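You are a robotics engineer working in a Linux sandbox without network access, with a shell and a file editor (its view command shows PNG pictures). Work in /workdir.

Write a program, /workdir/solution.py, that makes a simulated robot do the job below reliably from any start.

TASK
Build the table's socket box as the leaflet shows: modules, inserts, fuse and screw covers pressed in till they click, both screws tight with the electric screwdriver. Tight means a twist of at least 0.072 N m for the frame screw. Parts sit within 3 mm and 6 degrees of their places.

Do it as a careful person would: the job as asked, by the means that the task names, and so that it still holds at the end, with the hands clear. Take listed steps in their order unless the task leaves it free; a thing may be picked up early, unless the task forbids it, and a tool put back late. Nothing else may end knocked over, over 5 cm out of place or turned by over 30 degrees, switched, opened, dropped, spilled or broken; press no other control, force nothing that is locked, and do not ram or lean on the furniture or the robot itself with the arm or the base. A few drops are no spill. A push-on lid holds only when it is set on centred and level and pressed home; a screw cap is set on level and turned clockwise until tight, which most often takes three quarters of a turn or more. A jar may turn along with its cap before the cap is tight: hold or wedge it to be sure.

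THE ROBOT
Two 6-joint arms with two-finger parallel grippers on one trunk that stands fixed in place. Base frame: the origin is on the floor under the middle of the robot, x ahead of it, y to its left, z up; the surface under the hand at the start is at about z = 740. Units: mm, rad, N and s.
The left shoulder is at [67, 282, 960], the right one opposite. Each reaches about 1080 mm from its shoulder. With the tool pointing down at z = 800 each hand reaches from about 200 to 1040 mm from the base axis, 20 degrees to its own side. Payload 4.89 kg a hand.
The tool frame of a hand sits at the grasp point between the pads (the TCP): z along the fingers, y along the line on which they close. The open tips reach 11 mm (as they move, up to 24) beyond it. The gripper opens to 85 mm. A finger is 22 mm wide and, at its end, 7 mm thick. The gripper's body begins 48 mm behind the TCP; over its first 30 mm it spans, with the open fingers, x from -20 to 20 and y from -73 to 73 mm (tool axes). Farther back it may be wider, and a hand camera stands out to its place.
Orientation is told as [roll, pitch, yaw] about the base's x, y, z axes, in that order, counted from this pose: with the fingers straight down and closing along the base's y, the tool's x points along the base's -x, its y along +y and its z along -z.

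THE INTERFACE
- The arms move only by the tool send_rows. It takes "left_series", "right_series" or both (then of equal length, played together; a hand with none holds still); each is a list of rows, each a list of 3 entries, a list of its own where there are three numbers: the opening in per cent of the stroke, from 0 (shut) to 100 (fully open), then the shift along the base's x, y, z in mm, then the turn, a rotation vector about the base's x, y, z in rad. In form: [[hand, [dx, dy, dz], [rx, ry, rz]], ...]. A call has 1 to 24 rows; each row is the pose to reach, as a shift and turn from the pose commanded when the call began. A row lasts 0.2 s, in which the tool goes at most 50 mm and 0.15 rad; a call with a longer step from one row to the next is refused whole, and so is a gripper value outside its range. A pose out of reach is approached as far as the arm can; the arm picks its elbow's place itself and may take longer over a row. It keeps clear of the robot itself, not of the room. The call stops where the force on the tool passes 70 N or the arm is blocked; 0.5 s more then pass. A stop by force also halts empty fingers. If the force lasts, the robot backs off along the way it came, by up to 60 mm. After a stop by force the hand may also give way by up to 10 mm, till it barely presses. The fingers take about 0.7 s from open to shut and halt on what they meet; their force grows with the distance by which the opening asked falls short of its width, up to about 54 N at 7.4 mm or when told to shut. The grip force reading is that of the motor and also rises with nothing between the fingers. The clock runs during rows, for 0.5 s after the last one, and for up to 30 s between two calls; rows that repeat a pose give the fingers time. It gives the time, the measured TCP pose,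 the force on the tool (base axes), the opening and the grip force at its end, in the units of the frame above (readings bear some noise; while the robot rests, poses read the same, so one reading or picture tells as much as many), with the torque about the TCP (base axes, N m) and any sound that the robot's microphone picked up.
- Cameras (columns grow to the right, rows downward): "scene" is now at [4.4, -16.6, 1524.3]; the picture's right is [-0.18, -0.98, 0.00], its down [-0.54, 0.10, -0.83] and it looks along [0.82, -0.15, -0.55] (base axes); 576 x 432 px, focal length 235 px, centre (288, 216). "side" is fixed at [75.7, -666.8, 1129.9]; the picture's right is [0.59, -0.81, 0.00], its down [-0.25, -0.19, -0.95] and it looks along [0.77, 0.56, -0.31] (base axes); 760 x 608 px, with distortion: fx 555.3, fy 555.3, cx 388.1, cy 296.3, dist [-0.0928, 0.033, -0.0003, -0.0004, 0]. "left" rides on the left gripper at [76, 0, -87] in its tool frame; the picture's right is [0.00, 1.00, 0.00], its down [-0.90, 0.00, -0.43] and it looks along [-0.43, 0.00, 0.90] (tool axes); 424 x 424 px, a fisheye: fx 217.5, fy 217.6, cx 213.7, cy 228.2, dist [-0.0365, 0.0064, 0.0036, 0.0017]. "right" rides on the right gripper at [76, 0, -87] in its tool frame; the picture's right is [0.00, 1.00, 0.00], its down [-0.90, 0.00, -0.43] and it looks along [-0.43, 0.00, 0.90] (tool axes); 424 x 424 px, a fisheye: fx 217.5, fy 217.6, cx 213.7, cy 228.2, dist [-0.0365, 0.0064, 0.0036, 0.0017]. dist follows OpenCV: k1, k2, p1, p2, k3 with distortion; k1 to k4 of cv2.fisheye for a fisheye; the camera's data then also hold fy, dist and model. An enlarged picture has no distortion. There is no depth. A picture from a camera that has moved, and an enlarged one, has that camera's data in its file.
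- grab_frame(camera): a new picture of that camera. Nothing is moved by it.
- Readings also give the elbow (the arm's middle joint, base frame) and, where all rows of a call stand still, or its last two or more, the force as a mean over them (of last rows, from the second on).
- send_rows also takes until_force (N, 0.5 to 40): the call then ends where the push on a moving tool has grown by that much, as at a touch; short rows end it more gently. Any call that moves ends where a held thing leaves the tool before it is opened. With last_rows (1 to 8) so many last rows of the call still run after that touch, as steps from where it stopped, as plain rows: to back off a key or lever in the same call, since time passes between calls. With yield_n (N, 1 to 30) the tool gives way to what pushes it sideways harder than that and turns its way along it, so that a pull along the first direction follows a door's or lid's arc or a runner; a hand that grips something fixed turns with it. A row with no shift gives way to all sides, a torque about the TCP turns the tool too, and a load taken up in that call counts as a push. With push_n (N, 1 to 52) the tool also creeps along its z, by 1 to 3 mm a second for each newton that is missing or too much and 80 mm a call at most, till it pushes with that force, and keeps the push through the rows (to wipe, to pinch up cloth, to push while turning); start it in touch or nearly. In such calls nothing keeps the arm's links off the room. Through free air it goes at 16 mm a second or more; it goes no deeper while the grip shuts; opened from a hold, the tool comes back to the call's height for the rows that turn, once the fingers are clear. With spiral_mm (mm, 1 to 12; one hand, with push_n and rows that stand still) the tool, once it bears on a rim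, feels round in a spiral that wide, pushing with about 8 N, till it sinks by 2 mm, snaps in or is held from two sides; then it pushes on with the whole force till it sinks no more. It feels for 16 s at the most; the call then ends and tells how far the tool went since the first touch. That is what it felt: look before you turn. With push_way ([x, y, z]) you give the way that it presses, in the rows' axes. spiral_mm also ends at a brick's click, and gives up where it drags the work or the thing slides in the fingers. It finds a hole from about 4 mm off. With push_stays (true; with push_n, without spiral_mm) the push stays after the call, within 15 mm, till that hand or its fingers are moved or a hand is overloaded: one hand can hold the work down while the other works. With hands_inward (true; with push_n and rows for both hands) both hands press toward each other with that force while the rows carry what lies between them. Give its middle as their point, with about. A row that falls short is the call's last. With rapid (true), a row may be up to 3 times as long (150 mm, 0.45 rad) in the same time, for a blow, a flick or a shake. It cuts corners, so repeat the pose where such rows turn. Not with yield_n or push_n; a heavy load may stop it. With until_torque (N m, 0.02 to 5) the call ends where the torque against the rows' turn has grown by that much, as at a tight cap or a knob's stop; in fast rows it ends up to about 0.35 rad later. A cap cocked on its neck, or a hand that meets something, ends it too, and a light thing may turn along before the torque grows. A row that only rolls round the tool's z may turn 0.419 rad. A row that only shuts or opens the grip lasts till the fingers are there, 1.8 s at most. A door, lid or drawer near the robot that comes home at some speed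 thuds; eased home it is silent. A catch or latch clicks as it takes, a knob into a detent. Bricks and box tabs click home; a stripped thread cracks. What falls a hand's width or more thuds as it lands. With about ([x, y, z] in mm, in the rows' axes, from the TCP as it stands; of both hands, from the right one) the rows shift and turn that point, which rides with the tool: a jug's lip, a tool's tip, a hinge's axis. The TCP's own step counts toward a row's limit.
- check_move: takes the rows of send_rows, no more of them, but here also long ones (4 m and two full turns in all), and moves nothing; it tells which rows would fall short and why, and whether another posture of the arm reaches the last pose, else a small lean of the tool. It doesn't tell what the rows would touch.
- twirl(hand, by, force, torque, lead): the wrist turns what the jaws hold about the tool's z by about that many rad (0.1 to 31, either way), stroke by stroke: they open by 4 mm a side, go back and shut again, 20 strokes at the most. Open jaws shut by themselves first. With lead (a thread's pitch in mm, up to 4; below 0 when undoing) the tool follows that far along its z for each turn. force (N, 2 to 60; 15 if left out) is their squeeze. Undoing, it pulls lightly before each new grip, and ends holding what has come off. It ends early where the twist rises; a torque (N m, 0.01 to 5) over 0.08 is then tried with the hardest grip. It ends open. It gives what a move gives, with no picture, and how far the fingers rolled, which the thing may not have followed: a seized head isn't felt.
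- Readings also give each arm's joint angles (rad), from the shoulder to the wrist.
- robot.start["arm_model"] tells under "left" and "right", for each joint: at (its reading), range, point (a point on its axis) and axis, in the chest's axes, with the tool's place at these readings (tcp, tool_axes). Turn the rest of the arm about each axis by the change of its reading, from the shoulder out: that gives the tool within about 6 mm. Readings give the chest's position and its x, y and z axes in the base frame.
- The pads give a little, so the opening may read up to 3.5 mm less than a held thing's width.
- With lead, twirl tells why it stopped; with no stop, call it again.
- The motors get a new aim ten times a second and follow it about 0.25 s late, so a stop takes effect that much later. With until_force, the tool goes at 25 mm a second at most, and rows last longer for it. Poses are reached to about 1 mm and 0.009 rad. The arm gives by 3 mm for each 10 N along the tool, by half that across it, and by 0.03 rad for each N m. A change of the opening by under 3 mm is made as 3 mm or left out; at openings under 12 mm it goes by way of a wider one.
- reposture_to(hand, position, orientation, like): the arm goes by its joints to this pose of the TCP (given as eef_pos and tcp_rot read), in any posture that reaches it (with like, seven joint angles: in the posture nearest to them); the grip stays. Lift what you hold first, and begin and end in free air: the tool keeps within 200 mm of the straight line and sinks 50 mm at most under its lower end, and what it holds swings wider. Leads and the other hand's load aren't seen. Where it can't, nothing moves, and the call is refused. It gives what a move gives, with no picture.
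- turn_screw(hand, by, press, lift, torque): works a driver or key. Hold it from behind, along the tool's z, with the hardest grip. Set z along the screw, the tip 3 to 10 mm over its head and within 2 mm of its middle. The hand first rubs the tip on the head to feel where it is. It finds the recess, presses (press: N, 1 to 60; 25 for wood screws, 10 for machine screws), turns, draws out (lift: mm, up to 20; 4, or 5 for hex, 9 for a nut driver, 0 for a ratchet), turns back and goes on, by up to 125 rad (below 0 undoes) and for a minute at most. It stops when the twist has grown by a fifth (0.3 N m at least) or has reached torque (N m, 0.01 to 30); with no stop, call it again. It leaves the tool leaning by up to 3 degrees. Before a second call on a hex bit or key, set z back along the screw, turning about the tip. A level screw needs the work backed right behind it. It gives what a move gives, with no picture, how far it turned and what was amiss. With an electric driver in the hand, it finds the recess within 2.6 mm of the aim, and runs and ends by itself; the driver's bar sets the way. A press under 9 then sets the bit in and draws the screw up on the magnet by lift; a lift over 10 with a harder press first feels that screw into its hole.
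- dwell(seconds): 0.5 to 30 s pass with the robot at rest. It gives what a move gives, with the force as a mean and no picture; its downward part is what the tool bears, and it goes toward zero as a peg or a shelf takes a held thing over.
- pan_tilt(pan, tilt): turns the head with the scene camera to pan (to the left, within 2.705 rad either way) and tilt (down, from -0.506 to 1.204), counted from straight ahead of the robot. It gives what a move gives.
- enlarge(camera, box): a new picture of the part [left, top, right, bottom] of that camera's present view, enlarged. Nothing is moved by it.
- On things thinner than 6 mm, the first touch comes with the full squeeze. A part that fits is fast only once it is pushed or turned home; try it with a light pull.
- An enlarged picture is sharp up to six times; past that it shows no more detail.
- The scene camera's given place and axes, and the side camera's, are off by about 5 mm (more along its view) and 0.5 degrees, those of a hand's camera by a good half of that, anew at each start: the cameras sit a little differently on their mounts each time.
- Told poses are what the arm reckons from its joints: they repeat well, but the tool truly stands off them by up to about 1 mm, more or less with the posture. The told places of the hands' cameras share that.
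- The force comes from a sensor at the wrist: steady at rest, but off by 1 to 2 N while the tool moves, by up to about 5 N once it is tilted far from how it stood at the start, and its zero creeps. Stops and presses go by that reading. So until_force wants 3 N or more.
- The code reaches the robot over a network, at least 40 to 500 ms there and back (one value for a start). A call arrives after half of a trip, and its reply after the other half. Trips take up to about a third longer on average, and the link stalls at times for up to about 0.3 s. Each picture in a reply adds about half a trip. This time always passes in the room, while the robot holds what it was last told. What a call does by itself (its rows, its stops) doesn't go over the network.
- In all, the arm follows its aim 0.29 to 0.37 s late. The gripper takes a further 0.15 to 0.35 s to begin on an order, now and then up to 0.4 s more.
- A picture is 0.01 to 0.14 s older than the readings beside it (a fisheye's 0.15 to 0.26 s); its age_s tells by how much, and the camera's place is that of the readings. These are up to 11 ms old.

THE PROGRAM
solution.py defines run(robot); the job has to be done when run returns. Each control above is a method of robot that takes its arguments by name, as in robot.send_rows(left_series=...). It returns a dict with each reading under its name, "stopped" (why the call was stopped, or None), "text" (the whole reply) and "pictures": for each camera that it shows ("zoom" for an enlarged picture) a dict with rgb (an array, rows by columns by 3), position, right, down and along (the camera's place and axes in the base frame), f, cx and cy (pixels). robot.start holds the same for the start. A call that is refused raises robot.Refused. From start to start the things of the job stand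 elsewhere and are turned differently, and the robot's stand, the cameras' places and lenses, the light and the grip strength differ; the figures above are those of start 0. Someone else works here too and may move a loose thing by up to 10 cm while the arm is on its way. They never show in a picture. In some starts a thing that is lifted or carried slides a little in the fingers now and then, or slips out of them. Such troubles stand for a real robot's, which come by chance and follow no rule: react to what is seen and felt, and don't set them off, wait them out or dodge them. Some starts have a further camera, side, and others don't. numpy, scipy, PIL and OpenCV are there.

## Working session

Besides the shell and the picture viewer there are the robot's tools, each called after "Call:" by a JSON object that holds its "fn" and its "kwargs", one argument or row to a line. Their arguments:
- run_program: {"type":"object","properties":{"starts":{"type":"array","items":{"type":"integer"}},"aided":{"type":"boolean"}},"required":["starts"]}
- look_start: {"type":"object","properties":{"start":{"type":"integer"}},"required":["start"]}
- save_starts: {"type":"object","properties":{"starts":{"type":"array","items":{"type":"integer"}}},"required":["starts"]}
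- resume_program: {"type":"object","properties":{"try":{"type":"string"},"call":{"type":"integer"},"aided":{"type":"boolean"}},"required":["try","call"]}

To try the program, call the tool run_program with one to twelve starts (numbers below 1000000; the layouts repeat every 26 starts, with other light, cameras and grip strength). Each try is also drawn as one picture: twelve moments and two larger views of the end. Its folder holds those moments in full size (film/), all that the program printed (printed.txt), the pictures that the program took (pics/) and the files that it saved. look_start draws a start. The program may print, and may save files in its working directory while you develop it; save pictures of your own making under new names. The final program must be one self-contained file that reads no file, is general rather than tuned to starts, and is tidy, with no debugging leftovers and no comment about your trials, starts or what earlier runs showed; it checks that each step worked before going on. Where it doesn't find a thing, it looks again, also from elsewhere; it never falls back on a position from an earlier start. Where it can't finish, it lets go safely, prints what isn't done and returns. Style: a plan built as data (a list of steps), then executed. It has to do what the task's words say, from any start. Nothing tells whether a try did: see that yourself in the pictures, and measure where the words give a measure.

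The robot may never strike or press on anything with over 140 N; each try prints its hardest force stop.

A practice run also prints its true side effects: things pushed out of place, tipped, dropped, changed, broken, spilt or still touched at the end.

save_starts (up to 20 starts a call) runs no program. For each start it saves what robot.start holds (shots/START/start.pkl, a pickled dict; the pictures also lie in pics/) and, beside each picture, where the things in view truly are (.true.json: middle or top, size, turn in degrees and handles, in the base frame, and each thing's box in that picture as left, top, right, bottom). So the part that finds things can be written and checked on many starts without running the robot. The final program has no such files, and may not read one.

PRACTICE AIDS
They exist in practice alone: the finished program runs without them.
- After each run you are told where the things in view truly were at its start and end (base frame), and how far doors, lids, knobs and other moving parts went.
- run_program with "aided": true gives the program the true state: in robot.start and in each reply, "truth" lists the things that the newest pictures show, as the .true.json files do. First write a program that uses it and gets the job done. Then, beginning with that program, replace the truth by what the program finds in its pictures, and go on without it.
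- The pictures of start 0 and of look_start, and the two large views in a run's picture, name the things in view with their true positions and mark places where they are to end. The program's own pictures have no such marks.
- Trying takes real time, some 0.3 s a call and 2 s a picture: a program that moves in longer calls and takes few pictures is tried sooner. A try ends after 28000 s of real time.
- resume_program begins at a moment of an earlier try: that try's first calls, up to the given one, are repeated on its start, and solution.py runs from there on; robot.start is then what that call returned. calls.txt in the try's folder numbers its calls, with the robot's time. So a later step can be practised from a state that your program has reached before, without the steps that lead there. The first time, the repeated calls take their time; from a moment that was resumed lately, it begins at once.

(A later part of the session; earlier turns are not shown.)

```bash
cd /workdir; ls src dev; wc -l src/*.py; cat src/05_dev.py src/10_geometry.py src/20_robot.py
```

```text
dev:
adj.py
base0.py
bench0.pkl
bench1.pkl
bench10.pkl
bench14.pkl
bench15.pkl
bench16.pkl
bench17.pkl
bench3.pkl
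bench6.pkl
bench9.pkl
c1.py
c2.py
colours.pkl
d.py
e1.py
e10.py
e11.py
e12.py
e13.py
e14.py
e15.py
e2.py
e3.py
e4.py
e5.py
e6.py
e7.py
e8.py
e9.py
ed.py
fing.pkl
found0.pkl
found1.pkl
found10.pkl
found14.pkl
found15.pkl
found16.pkl
found17.pkl
found3.pkl
found6.pkl
found9.pkl
geo.py
lay.py
lib.py
mk.sh
mont.py
off.py
r1.py
r2.py
res.sh
sim.py
survey0.pkl
survey1.pkl
survey10.pkl
survey14.pkl
survey15.pkl
survey16.pkl
survey17.pkl
survey3.pkl
survey6.pkl
survey9.pkl
t1.py
t10.py
t11.py
t12.py
t13.py
t14.py
t15.py
t16.py
t17.py
t18.py
t19.py
t2.py
t20.py
t21.py
t22.py
t23.py
t24.py
t25.py
t26.py
t27.py
t28.py
t29.py
t3.py
t30.py
t31.py
t32.py
t4.py
t5.py
t6.py
t7.py
t8.py
t9.py
x1.py

src:
05_dev.py
10_geometry.py
20_robot.py
30_shapes.py
35_parts.py
40_vision.py
50_motion.py
55_bench.py
60_grasp.py
70_skills.py
80_plan.py
    71 src/05_dev.py
    92 src/10_geometry.py
   241 src/20_robot.py
   212 src/30_shapes.py
   285 src/35_parts.py
   426 src/40_vision.py
    77 src/50_motion.py
   235 src/55_bench.py
   182 src/60_grasp.py
   418 src/70_skills.py
    73 src/80_plan.py
  2312 total
VERBOSE = 1
DEBUG = []
def note(text, level=1):
    if level <= VERBOSE: print(text)
def describe(m):
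    def lean(t): return round(math.degrees(math.acos(min(1,-t[2,2])))*(1 if t[2,0]>=0 else -1))
    return f"{m.side[0]} w{m.grasp.widths:.0f} {lean(m.source@m.grasp.tools)}>{lean(m.target@m.grasp.tools)} c{m.cost:.1f}"+("" if m.arrives else f" via {m.target[:2,3].round(0)} z{m.target[2,2]:.0f}")
SHOTS = []
def shot(label, view, shape, guess, place):
    import pickle
    p = view.picture
    im = cv2.resize((255 * (p.rgb / 255.) ** 0.75).astype('u1'), None, fx=1.5, fy=1.5, interpolation=cv2.INTER_CUBIC)
    pts, ac, w = view.outline(shape, place)
    for q, ww in zip(p.project(pts), w):
        cv2.circle(im, tuple(np.round(((q + .5) * 1.5 - .5) * 8).astype(int)), 7, (255, 255, 0) if ww > 0.5 else (0, 255, 255), -1, cv2.LINE_AA, 3)
    im = np.ascontiguousarray(im[::-1, ::-1]); n = len(SHOTS); SHOTS.append(label)
    cv2.putText(im, f'{n} {label}', (4, 22), 0, 0.75, (0, 255, 255), 2)
    cv2.imwrite(f'd{n:03d}.jpg', im[:, :, ::-1], [cv2.IMWRITE_JPEG_QUALITY, 85])
    pickle.dump(dict(label=label, picture=dict(rgb=p.rgb, place=p.place, f=p.f, centre=p.centre, tool=p.tool, opening=p.opening, table=p.table),
                     blockers=(view.blockers.poses, view.blockers.halves), edges=shape.edges.astype('f4'), spots=shape.spots.astype('f4'), colours=shape.colours,
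                     boxes=(shape.boxes.poses, shape.boxes.halves), guess=guess, place=place), open(f'd{n:03d}.pkl', 'wb'))
    return n
def note(text, level=1):
    open('trace.txt', 'a').write(text + '\n')
    if level <= VERBOSE: print(text)
def trace(arm, goal, rows, options):
    note(f"      {arm.side[0]} n{len(rows)} d{np.round(rows[-1][1], 1)} at {arm.tool[:3, 3].round(1)} err {(arm.tool - goal)[:3, 3].round(2)} {(1000 * turn_vector(arm.tool[:3, :3] @ goal[:3, :3].T)).round(0)} F{arm.force.round(0)} w{arm.opening} {options or ''} {arm.stopped or ''} {[l for l in arm.text.splitlines() if l.startswith('heard')] or ''}", 9)
class Counting:
    def __init__(s, robot, n=0): s._r, s.n, s.start, s.Refused, s.last = robot, n, robot.start, robot.Refused, robot.start
    def __getattr__(s, name):
        f = getattr(s._r, name)
        def g(**k):
            r = f(**k); s.n += 1; s.last = r
            for t in r.get('truth') or []: TRUTH[t['name'] + str(t.get('id', ''))] = t
            return r
        return g
TRUTH = {}
def checkpoint(b, label):
    import pickle
    n = b.arms['left'].robot.n
    st = dict(things={k: (None if t.base is None else getattr(t.base, 'name', None) or t.base.side, t.seat) for k, t in b.things.items()},
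              arms={s: {k: (v.name if k == 'held' and v else v) for k, v in a.__dict__.items() if k != 'robot'} for s, a in b.arms.items()},
              on_table=b.top.on_table, n=n, head=dict(b.head.whole.__dict__), flags={k: {f: v for f, v in t.__dict__.items() if f not in ('kind', 'base', 'seat')} for k, t in b.things.items()})
    pickle.dump(st, open(f'ck{n}.pkl', 'wb')); note(f'ck {n} {label}', 2)
def restore(robot, run, n):
    import pickle, glob
    st = pickle.load(open(glob.glob(f"/workdir/runs/{run}/ck{n}.pkl")[-1], 'rb'))
    robot = Counting(robot, n)
    b = Bench.__new__(Bench); b.things = {k: Thing(k) for k in THINGS}; b.arms = {}
    for s, d in st['arms'].items():
        a = b.arms[s] = Arm.__new__(Arm); a.__dict__.update(d); a.robot = robot; a.heard = ''; a.torque = getattr(a, 'torque', np.zeros(3)); a.held = a.held and b.things[a.held]
    for k, (base, seat) in st['things'].items():
        b[k].base, b[k].seat = base and (b.things.get(base) or b.arms[base]), seat
    for k, f in st.get('flags', {}).items(): b[k].__dict__.update(f)
    import re
    lay = int(re.search(r'start(\d+)', run).group(1))
    b.head = Head.__new__(Head); b.head.robot = robot
    if 'head' in st: b.head.whole = st['head']
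    else:
        lens = pickle.load(open(f'/workdir/shots/{lay}/start.pkl', 'rb'))['pictures']['scene']
        b.head.whole = Picture(np.asarray(lens["rgb"]), camera_place(lens), lens["f"], np.array([lens["cx"], lens["cy"]]))
    if isinstance(b.head.whole, dict): b.head.whole = Picture(**b.head.whole)
    b.top = TopView.__new__(TopView); b.top.on_table = st['on_table']
    return b
def true_of(arm, thing, place):
    ts = arm.robot.last.get('truth') or []
    ts = [t for t in ts if 'centre' in t]
    if not ts: return ''
    t = min(ts, key=lambda t: np.linalg.norm(np.array(t['centre']) - place[:3, 3]))
    d = np.array(t['centre']) - place[:3, 3]
    return f"true-est {d.round(1)} tilt {t.get('tilt')}/{np.degrees(np.arccos(np.clip(place[2, 2], -1, 1))):.0f}" if np.linalg.norm(d) < 25 else ''
import itertools
import math
from collections import Counter
from contextlib import suppress
from dataclasses import astuple, dataclass, field
from functools import lru_cache

import cv2
import numpy as np
from scipy.spatial.transform import Rotation

cv2.setNumThreads(1)

# ----------------------------------------------------------------------------
# Geometry: poses are 4 x 4 matrices in the base frame, in mm and rad
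# ----------------------------------------------------------------------------

X, Y, Z = np.eye(3)
TABLE = 740.0


class Trouble(Exception):
    """A step did not go as planned; the caller may look again and retry."""


def unit(v):
    v = np.asarray(v, float)
    return v / np.maximum(np.linalg.norm(v, axis=-1, keepdims=True), 1e-12)


def turn(vector):
    return Rotation.from_rotvec(np.asarray(vector, float)).as_matrix()


def turn_vector(matrix):
    return Rotation.from_matrix(matrix).as_rotvec()


def pose(position=(0, 0, 0), axes=None):
    position = np.asarray(position, float)
    axes = np.eye(3) if axes is None else np.asarray(axes, float)
    out = np.zeros(np.broadcast_shapes(position.shape[:-1], axes.shape[:-2]) + (4, 4))
    out[..., :3, :3], out[..., :3, 3], out[..., 3, 3] = axes, position, 1
    return out


def inverse(t):
    back = np.swapaxes(t[..., :3, :3], -1, -2)
    return pose(-(back @ t[..., :3, 3:])[..., 0], back)


def apply(t, points):
    return np.asarray(points, float) @ np.swapaxes(t[..., :3, :3], -1, -2) + t[..., None, :3, 3]


def point_of(t, point):
    return t[..., :3, :3] @ np.asarray(point, float) + t[..., :3, 3]


def shifted(t, shift):
    return pose(t[..., :3, 3] + shift, t[..., :3, :3])


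def twisted(t, twist, pivot):
    """The pose t, turned about the pivot and shifted; twist = (shift, turn)."""
    spin = turn(twist[3:])
    return pose(spin @ (t[:3, 3] - pivot) + pivot + twist[:3], spin @ t[:3, :3])


def between(a, b, share):
    """The pose that lies this share of the way from a to b."""
    twist = np.concatenate([b[:3, 3] - a[:3, 3], turn_vector(b[:3, :3] @ a[:3, :3].T)])
    return twisted(a, share * twist, a[:3, 3])


def gap(a, b):
    """Distance and angle between two poses."""
    return (np.linalg.norm(a[:3, 3] - b[:3, 3]),
            np.linalg.norm(turn_vector(a[:3, :3] @ b[:3, :3].T)))


def heading(angle):
    return np.stack([np.cos(angle), np.sin(angle), np.zeros_like(angle)], -1)


def tool_axes(closing, pointing):
    """Tool axes from the fingers' closing line and the way they point."""
    closing, pointing = np.broadcast_arrays(unit(closing), unit(pointing))
    return np.stack([np.cross(closing, pointing), closing, pointing], -1)


DOWN = tool_axes(Y, -Z)


# ----------------------------------------------------------------------------
# The robot: kinematics, body, motion and cameras
# ----------------------------------------------------------------------------

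SIDES = {"right": 1.0, "left": -1.0}
ARM_BASE = np.array([60.0, -420.0, 960.0])      # of the right arm; the left is its mirror image
UPPER_ARM, FOREARM, SIDE_STEP, WRIST_LINK, TOOL_LENGTH = 425.0, 392.0, 134.0, 100.0, 242.0
MAX_STRETCH, MAX_ROLL = 808.0, 2.95
STROKE, PAD_HALF = 85.0, 11.0


def tip_length(opening):
    """How far the finger tips reach beyond the TCP at this opening."""
    return math.sqrt(57.15 ** 2 - (opening / 2 - 5.5) ** 2) - 32.3


class Posture:
    """The arm's posture for one or many tool poses, elbow up and wrist ahead."""

    def __init__(self, side, tools):
        flip = np.array([1, SIDES[side], 1])
        pointing, back = tools[..., :3, 2] * flip, tools[..., :3, 0] * flip
        wrist = tools[..., :3, 3] * flip - TOOL_LENGTH * pointing - ARM_BASE
        radius = np.maximum(np.hypot(wrist[..., 0], wrist[..., 1]), SIDE_STEP + 1)
        swing = np.arctan2(wrist[..., 1], wrist[..., 0]) - np.arcsin(SIDE_STEP / radius)
        ahead, inward = heading(swing), heading(swing + math.pi / 2)
        link = unit(np.cross(pointing, inward))
        knuckle = wrist - WRIST_LINK * link
        out, up = (knuckle * ahead).sum(-1), knuckle[..., 2]
        self.stretch = np.hypot(out, up)
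        cosine = (UPPER_ARM ** 2 + self.stretch ** 2 - FOREARM ** 2) / (2 * UPPER_ARM * self.stretch)
        lift = np.arctan2(up, out) + np.arccos(np.clip(cosine, -1, 1))
        elbow = UPPER_ARM * (np.cos(lift)[..., None] * ahead + np.sin(lift)[..., None] * Z)
        self.roll = np.arctan2(-(back * np.cross(pointing, link)).sum(-1), -(back * link).sum(-1))
        pitch = np.arctan2(link[..., 2], (link * ahead).sum(-1))
        self.ok = ((self.stretch < MAX_STRETCH) & (out > 180) & (np.abs(self.roll) < MAX_ROLL)
                   & (np.abs((pointing * inward).sum(-1)) < 0.9) & (pitch > -1.1) & (pitch < 1.5))
        forearm_end = knuckle - SIDE_STEP * inward
        joints = [wrist, wrist - 30 * pointing, wrist - 50 * link, knuckle + 25 * inward,
                  knuckle - 20 * inward, knuckle - 75 * inward]
        joints += [forearm_end + (elbow - forearm_end) * k for k in (0, 0.12, 0.24, 0.36, 0.5)]
        self.centres = (np.stack(joints, -2) + ARM_BASE) * flip
        self.radii = np.array([45, 45, 45, 50, 50, 50, 52, 50, 50, 50, 50.0])


def rolled_tools(side, positions, pointings, rolls):
    """Tool poses from their places, the way they point and the last joint's angle."""
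    pointings = unit(pointings)
    tools = pose(positions, tool_axes(np.cross(pointings, X + 0.3 * Z), pointings))
    extra = (rolls - Posture(side, tools).roll) * SIDES[side]
    return tools @ pose(axes=turn(extra[..., None] * Z))


@lru_cache(None)
def hand_balls(opening):
    """The gripper as balls (x, y, z, radius) in the tool frame; the first 28 are the pads."""
    half, tip, balls = opening / 2, tip_length(opening), []
    for sign in (-1, 1):
        for y in (half + 1.5, half + 5.5):
            balls += [(x, sign * y, tip - 1.5, 1.5) for x in (-9.9, 0, 9.9)]
            balls += [(x, sign * y, tip - z, 1.5) for x in (-9.9, 9.9) for z in (10, 20)]
    crank = 0.56 - math.asin((half - 5.5) / 57.15)
    coupler = np.linspace((half + 25.5, tip - 51), (30.6 + 31.8 * math.cos(crank), 31.8 * math.sin(crank) - 83.3), 5)
    for sign in (-1, 1):
        balls += [(x, sign * (half + 8), tip - z, 5) for x in (-5, 5) for z in (11, 21, 31)]
        balls += [(x, sign * (half + 7.5), tip - 44.5, 8) for x in (-13, 0, 13)]
        balls += [(x, sign * y, z, 10) for x in (-7, 7) for y, z in coupler]
    balls += [(0, 0, -72, 24), (0, -24, -80, 22), (0, 24, -80, 22), (-42, 0, -98, 21)]
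    balls += [(0, 0, z, 42) for z in (-128, -160, -195)]
    balls += [(82, 0, -98, 23), (52, 0, -113, 12)]
    return np.array(balls, float)


@dataclass
class Picture:
    """An undistorted picture; `place` is the camera's pose (x right, y down, z along)."""
    rgb: np.ndarray
    place: np.ndarray
    f: float
    centre: np.ndarray
    tool: np.ndarray = None         # the pose and opening of the hand that took it
    opening: float = STROKE
    table: np.ndarray = None        # the table's colour as this camera sees it
    cache: dict = field(default_factory=dict)

    @property
    def eye(self):
        return self.place[:3, 3]

    def project(self, points):
        local = (np.asarray(points, float) - self.eye) @ self.place[:3, :3]
        return self.f * local[..., :2] / np.maximum(local[..., 2:], 1.0) + self.centre

    def on_level(self, pixels, z):
        """Where the rays of these pixels meet the height z."""
        flat = (np.asarray(pixels, float) - self.centre) / self.f
        rays = np.concatenate([flat, np.ones(flat.shape[:-1] + (1,))], -1) @ self.place[:3, :3].T
        return self.eye + rays * (z - self.eye[2]) / np.minimum(rays[..., 2:], -1e-3)

    def inside(self, pixels, border=3):
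        size = np.array(self.rgb.shape[1::-1])
        return ((pixels >= border) & (pixels < size - 1 - border)).all(-1)

    def scale(self, point):
        """Pixels to the millimetre at this point."""
        return self.f / max((point - self.eye) @ self.place[:3, 2], 1.0)


def ask(robot, control, **arguments):
    try:
        return getattr(robot, control)(**arguments)
    except robot.Refused as refusal:
        raise Trouble(f"{control} was refused ({refusal})") from None


def camera_place(data):
    axes = np.stack([data["right"], data["down"], data["along"]], 1)
    return pose(data["position"], Rotation.from_matrix(axes).as_matrix())


class Arm:
    """One arm, with its gripper and its camera."""

    def __init__(self, robot, side):
        self.robot, self.side = robot, side
        self.lens = robot.start["pictures"][side]
        self.asked_opening = STROKE
        self.heard = ""
        self._read(robot.start)
        self.aim, self.readings = self.tool, 1
        self.mount = inverse(self.tool) @ camera_place(self.lens)
        self.camera_fix = np.eye(4)         # from the told to the true place of the camera
        self.table = None                   # the table's colour as this camera sees it
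        self.held = None                    # the thing between the fingers

    @property
    def place(self):
        return self.tool

    def _read(self, reply):
        get = lambda name: reply[f"{self.side}_{name}"]
        self.tool = pose(get("eef_pos"), Rotation.from_euler("xyz", get("tcp_rot")).as_matrix() @ DOWN)
        self.force, self.torque = np.array(get("wrist_force")), np.array(get("wrist_torque"))
        self.opening = get("grip_width")
        self.stopped, self.text = reply["stopped"], reply["text"]
        self.heard += "".join(line for line in reply["text"].split("\n") if line.startswith("heard"))

    def send(self, tools, **options):
        """Plays these tool poses as rows; False if the call was stopped."""
        for first in range(0, len(tools), 20):
            part = tools[first:first + 20]
            rows = [[round(100 * self.asked_opening / STROKE, 2),
                     (t[:3, 3] - self.aim[:3, 3]).round(3).tolist(),
                     turn_vector(t[:3, :3] @ self.aim[:3, :3].T).round(5).tolist()] for t in part]
            self._read(ask(self.robot, "send_rows", **{f"{self.side}_series": rows}, **options))
            trace(self, part[-1], rows, options)
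            # The commanded pose isn't told: the readings since the last stop are averaged for it.
            distance, angle = gap(part[-1], self.tool)
            lost = self.stopped or "push_n" in options or distance > 2.5 or angle > 0.03
            self.readings = 1 if lost else min(self.readings + 1, 6)
            self.aim = between(part[-1], self.tool, 1 / self.readings)
            if self.stopped:
                return False
        return True

    def line(self, goal, step=30.0, **options):
        """Moves straight to the goal, by rows of at most `step` mm."""
        distance, angle = gap(goal, self.aim)
        count = max(1, math.ceil(distance / step), math.ceil(angle / 0.12))
        return self.send([between(self.aim, goal, (k + 1) / count) for k in range(count)] + [goal], **options)

    def reach(self, goal, step=10.0):
        """Moves straight to the goal, also out of a push, in which the arm has given way."""
        for _ in range(6):
            if not self.line(goal, step) and (self.held or "left the tool" not in self.stopped):
                break
            if gap(goal, self.tool)[0] < 2.5:
                return
        raise Trouble(f"the {self.side} arm did not get through ({self.stopped})")

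    def rise(self, height, step=10.0):
        self.reach(shifted(self.aim, height * Z), step)

    def feel(self, depth, step=1.5, force=4.0):
        """Goes gently down by `depth` mm; True if it touched something on the way."""
        return not self.line(shifted(self.aim, -depth * Z), step, until_force=force)

    def touch(self, depth, step=1.5, force=3.0):
        """The tool's height where it meets something within `depth` mm, felt till that repeats; else None."""
        goal, lowest = shifted(self.aim, -depth * Z), np.inf
        while not self.line(goal, step, until_force=force) or self.tool[2, 3] > goal[2, 3] + 2.5:
            if self.tool[2, 3] > lowest - 0.5:
                return min(lowest, self.tool[2, 3])
            lowest, step = self.tool[2, 3], 0.6
        return None

    def push(self, force, rows=5, **options):
        """Presses straight down with this force."""
        self.send([self.aim] * rows, push_n=force, push_way=[0, 0, -1], **options)

    def grip(self, opening):
        """Opens or shuts the fingers, and gives the width that they come to."""
        self.asked_opening = float(np.clip(opening, 0, STROKE))
        self.send([self.aim])
        return self.opening

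    def camera(self, tool):
        return tool @ self.mount @ self.camera_fix

    def photo(self, point, radius):
        """An enlarged picture of the ball with this radius round the point."""
        local = point_of(inverse(self.camera(self.tool)), point)
        angle = math.atan2(math.hypot(*local[:2]), local[2])
        half = np.clip(self.lens["f"] * math.atan(radius / np.linalg.norm(local)), 36, 110)
        away = min(self.lens["f"] * angle * (1 - 0.035 * angle ** 2), 215 - 1.3 * half)
        spot = away * unit(local[:2]) + [self.lens["cx"], self.lens["cy"]]
        spot = np.clip(spot, half, np.array(self.lens["rgb"].shape[1::-1]) - half)
        box = [int(v) for v in (*(spot - half), *(spot + half))]
        data = ask(self.robot, "enlarge", camera=self.side, box=box)["pictures"]["zoom"]
        return Picture(np.asarray(data["rgb"]), self.camera(self.tool), data["f"],
                       np.array([data["cx"], data["cy"]]) - 0.5, self.tool, self.opening, self.table)


class Head:
    """The head's camera, which is never turned."""

    def __init__(self, robot):
        self.robot, lens = robot, robot.start["pictures"]["scene"]
        self.whole = Picture(np.asarray(lens["rgb"]), camera_place(lens), lens["f"], np.array([lens["cx"], lens["cy"]]))

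    def photo(self, point, arm):
        """An enlarged picture of what lies round the point, where this arm works."""
        half = np.array([44, 33])
        spot = np.clip(self.whole.project(point), half, self.whole.rgb.shape[1::-1] - half)
        box = [int(v) for v in (*(spot - half), *(spot + half))]
        data = ask(self.robot, "enlarge", camera="scene", box=box)["pictures"]["zoom"]
        rgb = np.asarray(data["rgb"])
        return Picture(rgb, camera_place(data), data["f"], np.array([data["cx"], data["cy"]]) - 0.5,
                       arm.tool, arm.opening, np.median(rgb[::4, ::4], (0, 1)) + 3)
```

```bash
cd /workdir; cat src/30_shapes.py src/35_parts.py
```

```text
# ----------------------------------------------------------------------------
# Shapes: the edges, colours and bulk of things, in their own frames
# ----------------------------------------------------------------------------

class Boxes:
    """Solid boxes, which block the view and the way."""

    def __init__(self, poses=(), halves=()):
        self.poses, self.halves = np.reshape(poses, (-1, 4, 4)), np.reshape(halves, (-1, 3))

    @staticmethod
    def between(low, high, axes=None):
        box = Boxes(pose(np.add(low, high) / 2), np.abs(np.subtract(high, low)) / 2)
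        return box.moved(pose(axes=axes))

    def __add__(self, other):
        return Boxes(np.concatenate([self.poses, other.poses]), np.concatenate([self.halves, other.halves]))

    def moved(self, t):
        return Boxes(t @ self.poses, self.halves)

    def grown(self, by):
        return Boxes(self.poses, np.maximum(self.halves + by, 0.01))

    def corners(self):
        signs = np.array(list(itertools.product((-1, 1), repeat=3)))
        return apply(self.poses, self.halves[:, None] * signs)

    def points(self, spacing=16.0):
        """Points throughout the boxes, their corners among them."""
        grids = [itertools.product(*(np.linspace(-h, h, 2 + int(2 * h / spacing)) for h in half)) for half in self.halves]
        return np.vstack([apply(box, list(points)) for box, points in zip(self.poses, grids)])

    def near(self, points, distance):
        """Those boxes that may come within this distance of the points."""
        points, corners = np.reshape(points, (-1, 3)), self.corners()
        keep = ((corners.min(1) < points.max(0) + distance) & (corners.max(1) > points.min(0) - distance)).all(1)
        return Boxes(self.poses[keep], self.halves[keep])

    def distance(self, points, limit=70.0):
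        """From each point to the nearest box, up to the limit; below zero inside one."""
        flat = points.reshape(-1, 3)
        least = np.array(np.broadcast_to(limit, points.shape[:-1]), float).ravel()
        close, corners = np.arange(len(flat)), self.corners()
        for k in np.argsort(-corners[..., 2].max(1)):
            low, high, box = corners[k].min(0), corners[k].max(0), self.poses[k]
            some = close = close[flat[close, 2] - least[close] < high[2]]
            for axis in (1, 0):
                some = some[np.abs(flat[some, axis] - box[axis, 3]) < (high - low)[axis] / 2 + least[some]]
            beyond = np.abs((flat[some] - box[:3, 3]) @ box[:3, :3]) - self.halves[k]
            outside = np.linalg.norm(np.maximum(beyond, 0), axis=1)
            least[some] = np.minimum(least[some], outside + np.minimum(beyond.max(1), 0))
        return least.reshape(points.shape[:-1])

    def hide(self, points, eye):
        """Which of the points are hidden from the eye."""
        if not len(self.poses) or not len(points):
            return np.zeros(len(points), bool)
        back = inverse(self.poses)
        start = apply(back, points)
        rays = point_of(back, eye)[:, None] - start
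        rays = np.where(np.abs(rays) < 1e-9, 1e-9, rays)
        middle, spread = -start / rays, self.halves[:, None] / np.abs(rays)
        enter, leave = (middle - spread).max(-1), (middle + spread).min(-1)
        return ((enter < leave) & (leave > 0) & (enter < 1)).any(0)


def rectangle(half_x, half_y, x=0.0, y=0.0):
    return np.array([(-half_x, -half_y), (half_x, -half_y), (half_x, half_y), (-half_x, half_y)]) + (x, y)


def circle(radius, x=0.0, y=0.0):
    """A polygon whose sides touch the circle at their middles."""
    corners = heading(np.arange(24) * math.tau / 24)[:, :2]
    return corners * radius / math.cos(math.pi / 24) + (x, y)


def within(outline, point, margin):
    return cv2.pointPolygonTest(np.float32(outline), (float(point[0]), float(point[1])), True) > margin


class Shape:
    """A thing as the camera and the fingers meet it.

    edges: rows of the centre of the rounding (3), the direction (3), the normals of the two
    faces (3 each), the rounding's radius, and how clear the edge is when both faces show.
    spots: rows of a point on the surface (3) and its normal (3); colours: what each looks like.
    tells: the point, normal and colour of those spots that show which way round it lies.
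    """

    def __init__(self, spacing):
        self.spacing = spacing
        self.edges, self.spots, self.colours = np.zeros((0, 14)), np.zeros((0, 6)), np.zeros(0, "U12")
        self.boxes, self.tells = Boxes(), []

    @property
    def middle(self):
        return (self.edges[:, :3].min(0) + self.edges[:, :3].max(0)) / 2

    @property
    def size(self):
        return np.linalg.norm(np.ptp(self.edges[:, :3], axis=0))

    def edge(self, a, b, first, second, rounding=0.0, crease=None, inset=0.0):
        a, b, first, second = (np.asarray(v, float) for v in (a, b, first, second))
        length, way = np.linalg.norm(b - a) - 2 * inset, unit(b - a)
        count = max(1, round(length / self.spacing))
        start = a + inset * way - rounding * (first + second) / (1 + first @ second)
        crease = 1 / (1 + 3 * rounding ** 2) if crease is None else crease
        rows = [[*(start + way * length * (k + 0.5) / count), *way, *first, *second, rounding, crease]
                for k in range(count)]
        self.edges = np.vstack([self.edges, rows])
        return self

    def spot(self, point, normal, colour):
        self.spots = np.vstack([self.spots, [*point, *normal]])
        self.colours = np.append(self.colours, colour)
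        return self

    def tell(self, point, normal, colour):
        self.tells.append((np.array(point, float), normal, colour))
        return self

    @staticmethod
    def sides(outline, z):
        corners = np.column_stack([outline, np.full(len(outline), z)])
        return [(a, b, unit(np.cross(b - a, Z))) for a, b in zip(corners, np.roll(corners, -1, 0))]

    def rim(self, outline, z, up=1, outward=1, rounding=0.0):
        """The edge round a level face, or (outward -1) round a hole or (0) a print on it."""
        for a, b, normal in self.sides(outline, z):
            self.edge(a, b, up * Z, outward * normal if outward else up * Z, rounding,
                      inset=0 if len(outline) > 20 else rounding + 0.3)
        return self

    def face(self, outline, z, colour, up=1, margin=1.0):
        low, high = outline.min(0) + 1.5 * margin, outline.max(0) - 1.5 * margin
        counts = np.maximum(((high - low) / (2 * self.spacing)).round().astype(int) + 1, 2)
        for point in itertools.product(*map(np.linspace, low, high, counts)):
            if within(outline, point, margin / 2):
                self.spot((*point, z), up * Z, colour)
        return self

    def walls(self, outline, low, high, colour, rounding=0.0):
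        sides = self.sides(outline, 0)
        for (a, b, normal), (_, _, following) in zip(sides, sides[1:] + sides[:1]):
            if np.cross(normal, following)[2] > 0:
                self.edge(b + low * Z, b + high * Z, normal, following, rounding, inset=rounding + 0.3)
            count = max(1, round(np.linalg.norm(b - a) / (4 * self.spacing)))
            for k, level in itertools.product(range(count if colour else 0), (0.3, 0.7)):
                self.spot(a + (b - a) * (k + 0.5) / count + (low + level * (high - low)) * Z, normal, colour)
        return self

    def prism(self, outline, low, high, colour, rounding=0.0):
        self.rim(outline, high, 1, 1, rounding).rim(outline, low, -1, 1, rounding)
        self.face(outline, high, colour).face(outline, low, colour, -1)
        return self.walls(outline, low, high, colour, rounding)

    def solid(self, low, high, axes=None):
        self.boxes += Boxes.between(low, high, axes)
        return self

    def block(self, half_x, half_y, low, high, colour, rounding=0.0):
        self.prism(rectangle(half_x, half_y), low, high, colour, rounding)
        return self.solid((-half_x, -half_y, low), (half_x, half_y, high))

    def turned(self, profile, colour):
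        """A body of revolution about z; the profile gives (radius, z) from the bottom up."""
        profile = np.array(profile, float)
        normals = unit(np.diff(profile, axis=0)[:, ::-1] * (1, -1))
        for (radius, z), below, above in zip(profile[1:], normals, normals[1:]):
            bend = below[0] * above[1] - below[1] * above[0]
            for a, b, out in self.sides(circle(radius), z) if bend > 0 else ():
                self.edge(a, b, below[0] * out + below[1] * Z, above[0] * out + above[1] * Z, crease=bend ** 4)
        for (radius, low), (upper, high), normal in zip(profile, profile[1:], normals):
            count = round(math.hypot(upper - radius, high - low) / (2 * self.spacing))
            for k, out in itertools.product((np.arange(count) + 0.5) / max(count, 1), heading(np.arange(10) * 0.628)):
                self.spot((radius + k * (upper - radius)) * out + (low + k * (high - low)) * Z,
                          normal[0] * out + normal[1] * Z, colour)
            for angle in np.arange(4) * math.pi / 2 if radius == upper else ():
                first, second = heading(angle), heading(angle + math.pi / 2)
                corner = radius * (first + second)
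                self.edge(corner + low * Z, corner + high * Z, first, second, radius, crease=0, inset=0.2)
                self.solid((-0.92 * radius, -0.38 * radius, low), (0.92 * radius, 0.38 * radius, high),
                           turn(angle / 2 * Z))
        return self

    def blank(self, outline, z):
        """Leaves open what this part of the top face looks like."""
        keep = [normal_z < 0.9 or abs(height - z) > 4 or not within(outline, (x, y), -1)
                for x, y, height, _, _, normal_z in self.spots]
        self.spots, self.colours = self.spots[keep], self.colours[keep]
        return self

    def mark(self, outline, z, colour=None, hole=False):
        """A print on the top face, or a hole in it."""
        self.blank(outline, z).rim(outline, z, outward=-1 if hole else 0)
        return self.face(outline, z, colour) if colour else self

    def add(self, other, place):
        """Takes in another shape, which stands at this place."""
        for name in ("edges", "spots"):
            rows = getattr(other, name).copy()
            for first in range(0, min(12, rows.shape[1]), 3):
                rows[:, first:first + 3] = rows[:, first:first + 3] @ place[:3, :3].T
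            rows[:, :3] += place[:3, 3]
            setattr(self, name, np.vstack([getattr(self, name), rows]))
        self.colours = np.concatenate([self.colours, other.colours])
        self.boxes += other.boxes.moved(place)
        return self


# ----------------------------------------------------------------------------
# The parts. Each stands in its own frame as it does in the finished box:
# x to the right as seen from the FRONT label, z up, the origin in its middle
# ----------------------------------------------------------------------------

BAYS = 49.0 * (np.arange(6) - 2.5)
SCREW_X, POCKET_X, FUSE_X, SLOT_X = 155.0, 10.5, 11.0, 173.5
RECESS = 2.8        # how deep the driver's bit goes into a screw's head
DECALS = {"blue": (3.7, 4.4), "yellow": (3.7, 4.4), "purple": (2.2, 3.0), "green": (2.7, 2.7)}     # a point on each outline
LEFT_INSERTS = {"grey carrier": "blue insert", "beige carrier": "purple insert"}


def housing_shape():
    end = np.array([(179, -28), (179, -10.5), (173.5, -10.5), (173.5, -15.5), (164.5, -15.5),
                    (164.5, 15.5), (173.5, 15.5), (173.5, 10.5), (179, 10.5), (179, 28)])
    outline = np.vstack([end, -end])
    shape = Shape(2.0).solid((-179, -28, -20), (179, 28, -12))
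    for a, b, normal in shape.sides(outline, 20):
        shape.edge(a, b, Z, normal, inset=0.3)
    shape.walls(rectangle(179, 28), -20, 20, None).face(outline, 20, "aluminium")
    for x in BAYS:
        shape.mark(rectangle(23, 23, x), 20, "aluminium", hole=True)
    for x in BAYS[1:] - 24.5:
        shape.solid((x - 1.5, -28, -20), (x + 1.5, 28, 20))
    for sign in (-1, 1):
        shape.mark(circle(2.7, sign * SCREW_X), 20, hole=True)
        shape.solid((-179, sign * 23, -20), (179, sign * 28, 20))
        shape.solid((sign * 145.5, -28, -20), (sign * 179, 28, 20))
    for x in (-139, -145, -133, -87, -81, -75):
        shape.tell((x, -28, 2.5), -Y, "label").tell((-x, 28, 2.5), Y, "not label")
    return shape


def frame_shape():
    shape = Shape(2.0).prism(rectangle(179, 28), -5.5, 5.5, "black", 0.6)
    window = rectangle(146.5, 23.4)
    shape.mark(window, 5.5, hole=True).rim(window, -5.5, -1, -1)
    for sign in (-1, 1):
        shape.mark(circle(3.25, sign * SCREW_X), 5.5, hole=True)
        shape.solid((-179, sign * 23.4, -5.5), (179, sign * 28, 5.5))
        shape.solid((sign * 146.5, -28, -5.5), (sign * 179, 28, 5.5))
        for x in np.linspace(-140, 140, 40):
            shape.spot((x, sign * 25.6, 5.5), Z, "black")
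    return shape


def module_shape(colour):
    shape, top, foot = Shape(2.0), rectangle(22.5, 22.5), rectangle(22.2, 22.2)
    shape.rim(top, 22, rounding=0.3).face(top, 22, colour).walls(top, -6.5, 22, colour, 0.3)
    shape.rim(foot, -22, -1, 1, 1.8).face(foot, -22, colour, -1).walls(foot, -22, -6.5, colour, 1.8)
    return shape.solid((-22.2, -22.2, -22), (22.2, 22.2, 6)).solid((-22.5, -22.5, -6.5), (22.5, 22.5, 22))


def switch_shape():
    shape = module_shape("black").mark(rectangle(7, 13, -10.3), 25, "red")
    for x, y in rectangle(4, 9, -10.3):
        shape.tell((x, y, 25), Z, "red")
    return shape.mark(circle(6.5, FUSE_X), 22, hole=True).solid((-17.3, -13, 22), (-3.3, 13, 25))


def mains_shape():
    shape = module_shape("white").mark(circle(19.5), 22, "white", hole=True)
    shape.boxes = Boxes.between((-22.2, -22.2, -22), (22.2, 22.2, 6.5))
    for angle in np.arange(4) * math.pi / 2:
        shape.solid((19.5, -22.5, -6.5), (22.5, 22.5, 22), turn(angle * Z))
        shape.solid((19.5, -8, 6.5), (23.5, 8, 22), turn((angle + math.pi / 4) * Z))
        shape.tell(9.5 * heading(angle) + 6.5 * Z, Z, "white" if angle % math.pi else "hole")
    for x, y in circle(19.5)[1::3]:
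        shape.tell((x, y, 22), Z, "edge")
    return shape


def charger_shape():
    shape = module_shape("teal")
    for y in (-7.7, 7.7):
        shape.mark(rectangle(8, 3, 0, y), 22, "not teal").tell((y, 0, 22), Z, "teal")
        for x in (-4, 0, 4):
            shape.tell((x, y, 22), Z, "not teal")
    return shape


def carrier_shape(colour):
    shape = module_shape(colour)
    for x in (-POCKET_X, POCKET_X):
        shape.mark(rectangle(7.95, 8.95, x), 22, "hole", hole=True)
        for point in ((x, 8.95, 22), (x, -8.95, 22), (1.757 * x, 4, 22), (1.757 * x, -4, 22)):
            shape.tell(point, Z, "edge")
    return shape


def tee_shape(colour):
    half = np.array([(-8.5, -15), (-0.5, -15), (-0.5, -10), (8.5, -10)])
    shape = Shape(1.2).prism(np.vstack([half, half[::-1] * (1, -1)]), -13, 13, colour, 1.0)
    return shape.solid((-8.5, -15, -13), (-0.5, 15, 13)).solid((-0.5, -10, -13), (8.5, 10, 13))


def inlet_shape():
    shape = tee_shape("black")
    for z in (2.4, 3.4, 4.4):
        shape.tell((8.5, 0, z), X, "edge").tell((8.5, 0, -z), X, "not edge")
    return shape


def insert_shape(colour):
    shape = Shape(1.2).block(7.5, 8.5, -13, 13, colour, 1.3).blank(rectangle(6, 7), 13)
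    for (x, y), corner in zip(rectangle(*DECALS[colour]), rectangle(5.5, 6.3)):
        shape.tell((x, y, 13), Z, "edge").tell((x, y, -13), -Z, "not edge").spot((*corner, 13), Z, colour)
    return shape


def fuse_shape():
    shape = Shape(1.2).turned([(2.7, -12), (4.7, -12), (6, -10.2), (6, 13), (5, 14), (0, 14)], "orange")
    shape.turned([(0, -14), (1.7, -14), (2.7, -13), (2.7, -12)], "steel")
    for x, y in rectangle(0.8, 0.8):
        shape.tell((x, y, 14), Z, "orange").tell((x, y, -14), -Z, "not orange")
    return shape


def screw_shape():
    profile = [(0, -10), (1.6, -10), (2.4, -9), (2.4, 5.8), (4.5, 5.8), (4.5, 8.5), (3.5, 9.5), (0, 9.5)]
    return Shape(0.8).turned(profile, "steel")


def cover_shape():
    return Shape(0.8).turned([(0, -5), (8, -5), (8, 3.5), (4.8, 4.9), (0, 5.5)], "white")


def finger_shape():
    """The two pads of the open gripper, in the tool frame."""
    shape, tip = Shape(1.0), tip_length(STROKE)
    for sign in (-1, 1):
        inner, strip, outer = (sign * (STROKE / 2 + y) for y in (0.44, 2.03, 7.1))
        root = tip - 37.03
        shape.edge((-PAD_HALF, inner, root), (-PAD_HALF, inner, tip - 7), -X, -sign * Y)
        for y in (strip, outer):
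            shape.edge((PAD_HALF, y, root), (PAD_HALF, y, tip - 7), X, X)
        shape.edge((PAD_HALF, strip, root), (PAD_HALF, outer, root), X, X, inset=0.5)
        shape.edge((PAD_HALF, inner, tip), (PAD_HALF, outer, tip), X, Z, 4.03, crease=0, inset=0.8)
    return shape


def leaflet_shape():
    """The lower part of the leaning leaflet; x runs along its foot."""
    back = turn(-0.44 * X)
    sheet = Shape(8.0).edge((-210, 0, 0), (210, 0, 0), -Y, -Y)
    for x in (-210, 210):
        sheet.edge((x, 0, 0), (x, 0, 100), -Y, -Y)
    for x, z in itertools.product(np.linspace(-200, 200, 25), (6, 20, 35)):
        sheet.spot((x, 0, z), -Y, "white")
    shape = Shape(8.0).add(sheet, pose(axes=back)).solid((-212, 0, 0), (212, 60, 297), back)
    return shape.solid((-212, 50, 0), (212, 200, 20))


def block_shape():
    shape = Shape(3.0).block(57, 17.5, -7.5, 7.5, "wood")
    for x, radius in ((-41.3, 2.7), (0, 2.7), (41.3, 6.3)):
        shape.mark(circle(radius, x), 7.5, hole=True)
    return shape


def stand_shape():
    return Shape(3.0).block(52.5, 35, -35, 35, "wood", 0.3).mark(circle(5.3), 35, hole=True)


BIT = 112.5      # how far the tip of the driver's bit lies under its body


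def driver_shape():
    """The electric screwdriver, from the tip of its bit; the red end of its bar points along -y."""
    shape = Shape(2.0).block(20.9, 20.9, BIT, BIT + 108, "orange", 5.7)
    shape.turned([(3, BIT - 25), (6.3, BIT - 25), (14.4, BIT - 16.5), (14.4, BIT)], "black")
    shape.turned([(3, 7.5), (3, BIT - 25)], "steel").solid((-0.5, -0.5, 0), (0.5, 0.5, 7.5))
    return shape.add(Shape(1.5).block(4, 10, BIT - 13.7, BIT - 5.3, "red", 0.6), pose([0, -21, 0]))


@dataclass
class Hold:
    """Two faces to grip: how far apart, where (a box between them), and how much of them (mm2)."""
    closing: np.ndarray
    width: float
    low: tuple
    high: tuple
    area: float
    cost: float = 0.0


UPRIGHT, ON_ITS_BACK, ON_ITS_SIDE = np.eye(3), turn(math.pi / 2 * Y), turn(math.pi / 2 * X)
END_FOR_END, SCREW_REST = turn(math.pi * X), turn(math.radians(81) * Y)
ANY_SIDE = (UPRIGHT, ON_ITS_BACK, ON_ITS_SIDE, END_FOR_END, ON_ITS_BACK.T, ON_ITS_SIDE.T)


@dataclass(eq=False)
class Kind:
    """One kind of part."""
    shape: Shape
    symmetry: int = 1           # how many turns about its z leave it the same; 0 if it is round
    holds: tuple = ()
    rests: tuple = (UPRIGHT,)   # the ways in which it may lie: first the usual one, then the steadiest
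    sink: float = 0.0           # how far it goes down from the rim of its place till it is home
    guided: float = 0.0         # how far of that the fingers must take it
    tops: tuple = ()            # the points at which it is pressed home
    pressing: float = 0.0       # the opening of the fingers that press it
    clicks: bool = True
    seen: float = 0.5           # the least score of a picture that shows it

    def height(self, axes):
        """How high its origin is above the table when it rests with these axes."""
        edges = self.shape.edges
        rounded = edges[:, :3] @ axes[2] - edges[:, 12] * np.linalg.norm(np.cross(edges[:, 3:6], axes[2]), axis=1)
        return -min(rounded.min(), (self.shape.boxes.corners() @ axes[2]).min())

    def rested(self, place):
        """The pose nearest to this one in which it lies still on the table."""
        ups = np.vstack([rest[2] @ self.alike()[:, :3, :3] for rest in self.rests]) @ place[:3, :3].T
        up = ups[ups[:, 2].argmax()]
        axes = turn(unit(np.cross(up, Z)) * math.acos(min(up[2], 1))) @ place[:3, :3]
        return pose([*place[:2, 3], TABLE + self.height(axes)], axes)

    def laid(self, place, rests):
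        """Poses in which it lies on the table at this spot, in these ways; the first is nearest to the one given."""
        place, middle = self.rested(place), point_of(place, self.shape.middle)
        others = [self.rested(pose(middle - rest @ self.shape.middle, rest)) for rest in rests
                  if (self.alike()[:, :3, :3] @ rest[2] @ place[2, :3]).max() < 0.98]
        return [place, *others]

    def swing(self, place):
        """By how much its heading may have been mistaken."""
        if self.symmetry == 0 and abs(place[2, 2]) > 0.9:
            return 0.0
        return math.pi if self.shape.size < 150 else 16 / self.shape.size

    def alike(self):
        """The turns that leave it the same."""
        count = self.symmetry or 24
        return pose(axes=turn(np.arange(count)[:, None] * math.tau / count * Z))


def module(shape, symmetry=2, top=22.0, pressing=0.0):
    holds = (Hold(Y, 45, (-22, 0, -6), (22, 0, 22), 280), Hold(X, 45, (0, -22, -6), (0, 22, 22), 280),
             Hold(Y, 44, (-20, 0, -20), (20, 0, 6), 280, 0.2), Hold(X, 44, (0, -20, -20), (0, 20, 6), 280, 0.2))
    return Kind(shape, symmetry, holds, ANY_SIDE[:8 - 2 * symmetry], sink=32, guided=16, tops=(top * Z,), pressing=pressing)


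def tee(shape):
    holds = (Hold(X, 17, (0, -9, -12), (0, 9, 12), 170), Hold(Y, 30, (-8, 0, -12), (-1, 0, 12), 80, 0.1),
             Hold(Y, 20, (1, 0, -12), (8, 0, 12), 80, 0.2), Hold(Z, 26, (-8, -9, 0), (8, 9, 0), 170, 0.1))
    rests = (UPRIGHT, ON_ITS_BACK.T, ON_ITS_BACK, ON_ITS_SIDE, ON_ITS_SIDE @ turn(-0.507 * Z))
    if shape.tells:     # without them, it is the same either way up
        rests += tuple(rest @ END_FOR_END for rest in (UPRIGHT, *rests[3:]))
    return Kind(shape, 1, holds, rests, sink=26, guided=10, tops=(13 * Z,), clicks=False)


def insert(colour):
    holds = (Hold(Y, 17, (-7, 0, -12), (7, 0, 12), 130), Hold(X, 15, (0, -8, -12), (0, 8, 12), 140),
             Hold(Z, 26, (-7, -8, 0), (7, 8, 0), 150))
    return Kind(insert_shape(colour), 2, holds, (ON_ITS_BACK, UPRIGHT, ON_ITS_SIDE, END_FOR_END), sink=23, guided=9, tops=(13 * Z,))


KINDS = {
    "leaflet": Kind(leaflet_shape()),
    "stand": Kind(stand_shape(), 2),
    "block": Kind(block_shape()),
    "driver": Kind(driver_shape(), 1, (Hold(X, 42, (0, -15, BIT + 62), (0, 15, BIT + 102), 600),), sink=65.5, guided=65.5),
    "housing": Kind(housing_shape(), 1,
                    (Hold(Y, 56, (-11, 0, -18), (11, 0, 20), 550), Hold(X, 3, (0, -12, -5), (0, 12, 20), 300, 0.5))),
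    "frame": Kind(frame_shape(), 2, (Hold(Y, 56, (-11, 0, -5), (11, 0, 5), 200),
                                     Hold(Y, 4.6, (-11, 25.7, -5), (11, 25.7, 5), 200)),
                  sink=12, guided=12, tops=((-168, 0, 5.5), (168, 0, 5.5)), clicks=False),
    "switch": module(switch_shape(), 1, pressing=32),
    "mains": module(mains_shape(), top=6.5),
    "charger": module(charger_shape()),
    "grey carrier": module(carrier_shape("grey")),
    "beige carrier": module(carrier_shape("beige")),
    "inlet": tee(inlet_shape()),
    "grommet": tee(tee_shape("red")),
    "fuse": Kind(fuse_shape(), 0, (Hold(Y, 12, (0, 0, -10), (0, 0, 13), 11),), (ON_ITS_BACK, END_FOR_END),
                 sink=22, guided=8, tops=(14 * Z,)),
    "cover": Kind(cover_shape(), 0, (Hold(Y, 16, (-1, 0, -4), (1, 0, 3), 18),), (UPRIGHT, ON_ITS_BACK, END_FOR_END),
                  sink=3.7, guided=3.7, tops=(5.5 * Z,)),
    "screw": Kind(screw_shape(), 0, (Hold(Y, 9, (-1.5, 0, 5.5), (1.5, 0, 8.5), 16),), (SCREW_REST, END_FOR_END),
                  sink=11.6, guided=4, seen=0.4),
    **{f"{colour} insert": insert(colour) for colour in DECALS},
}
```

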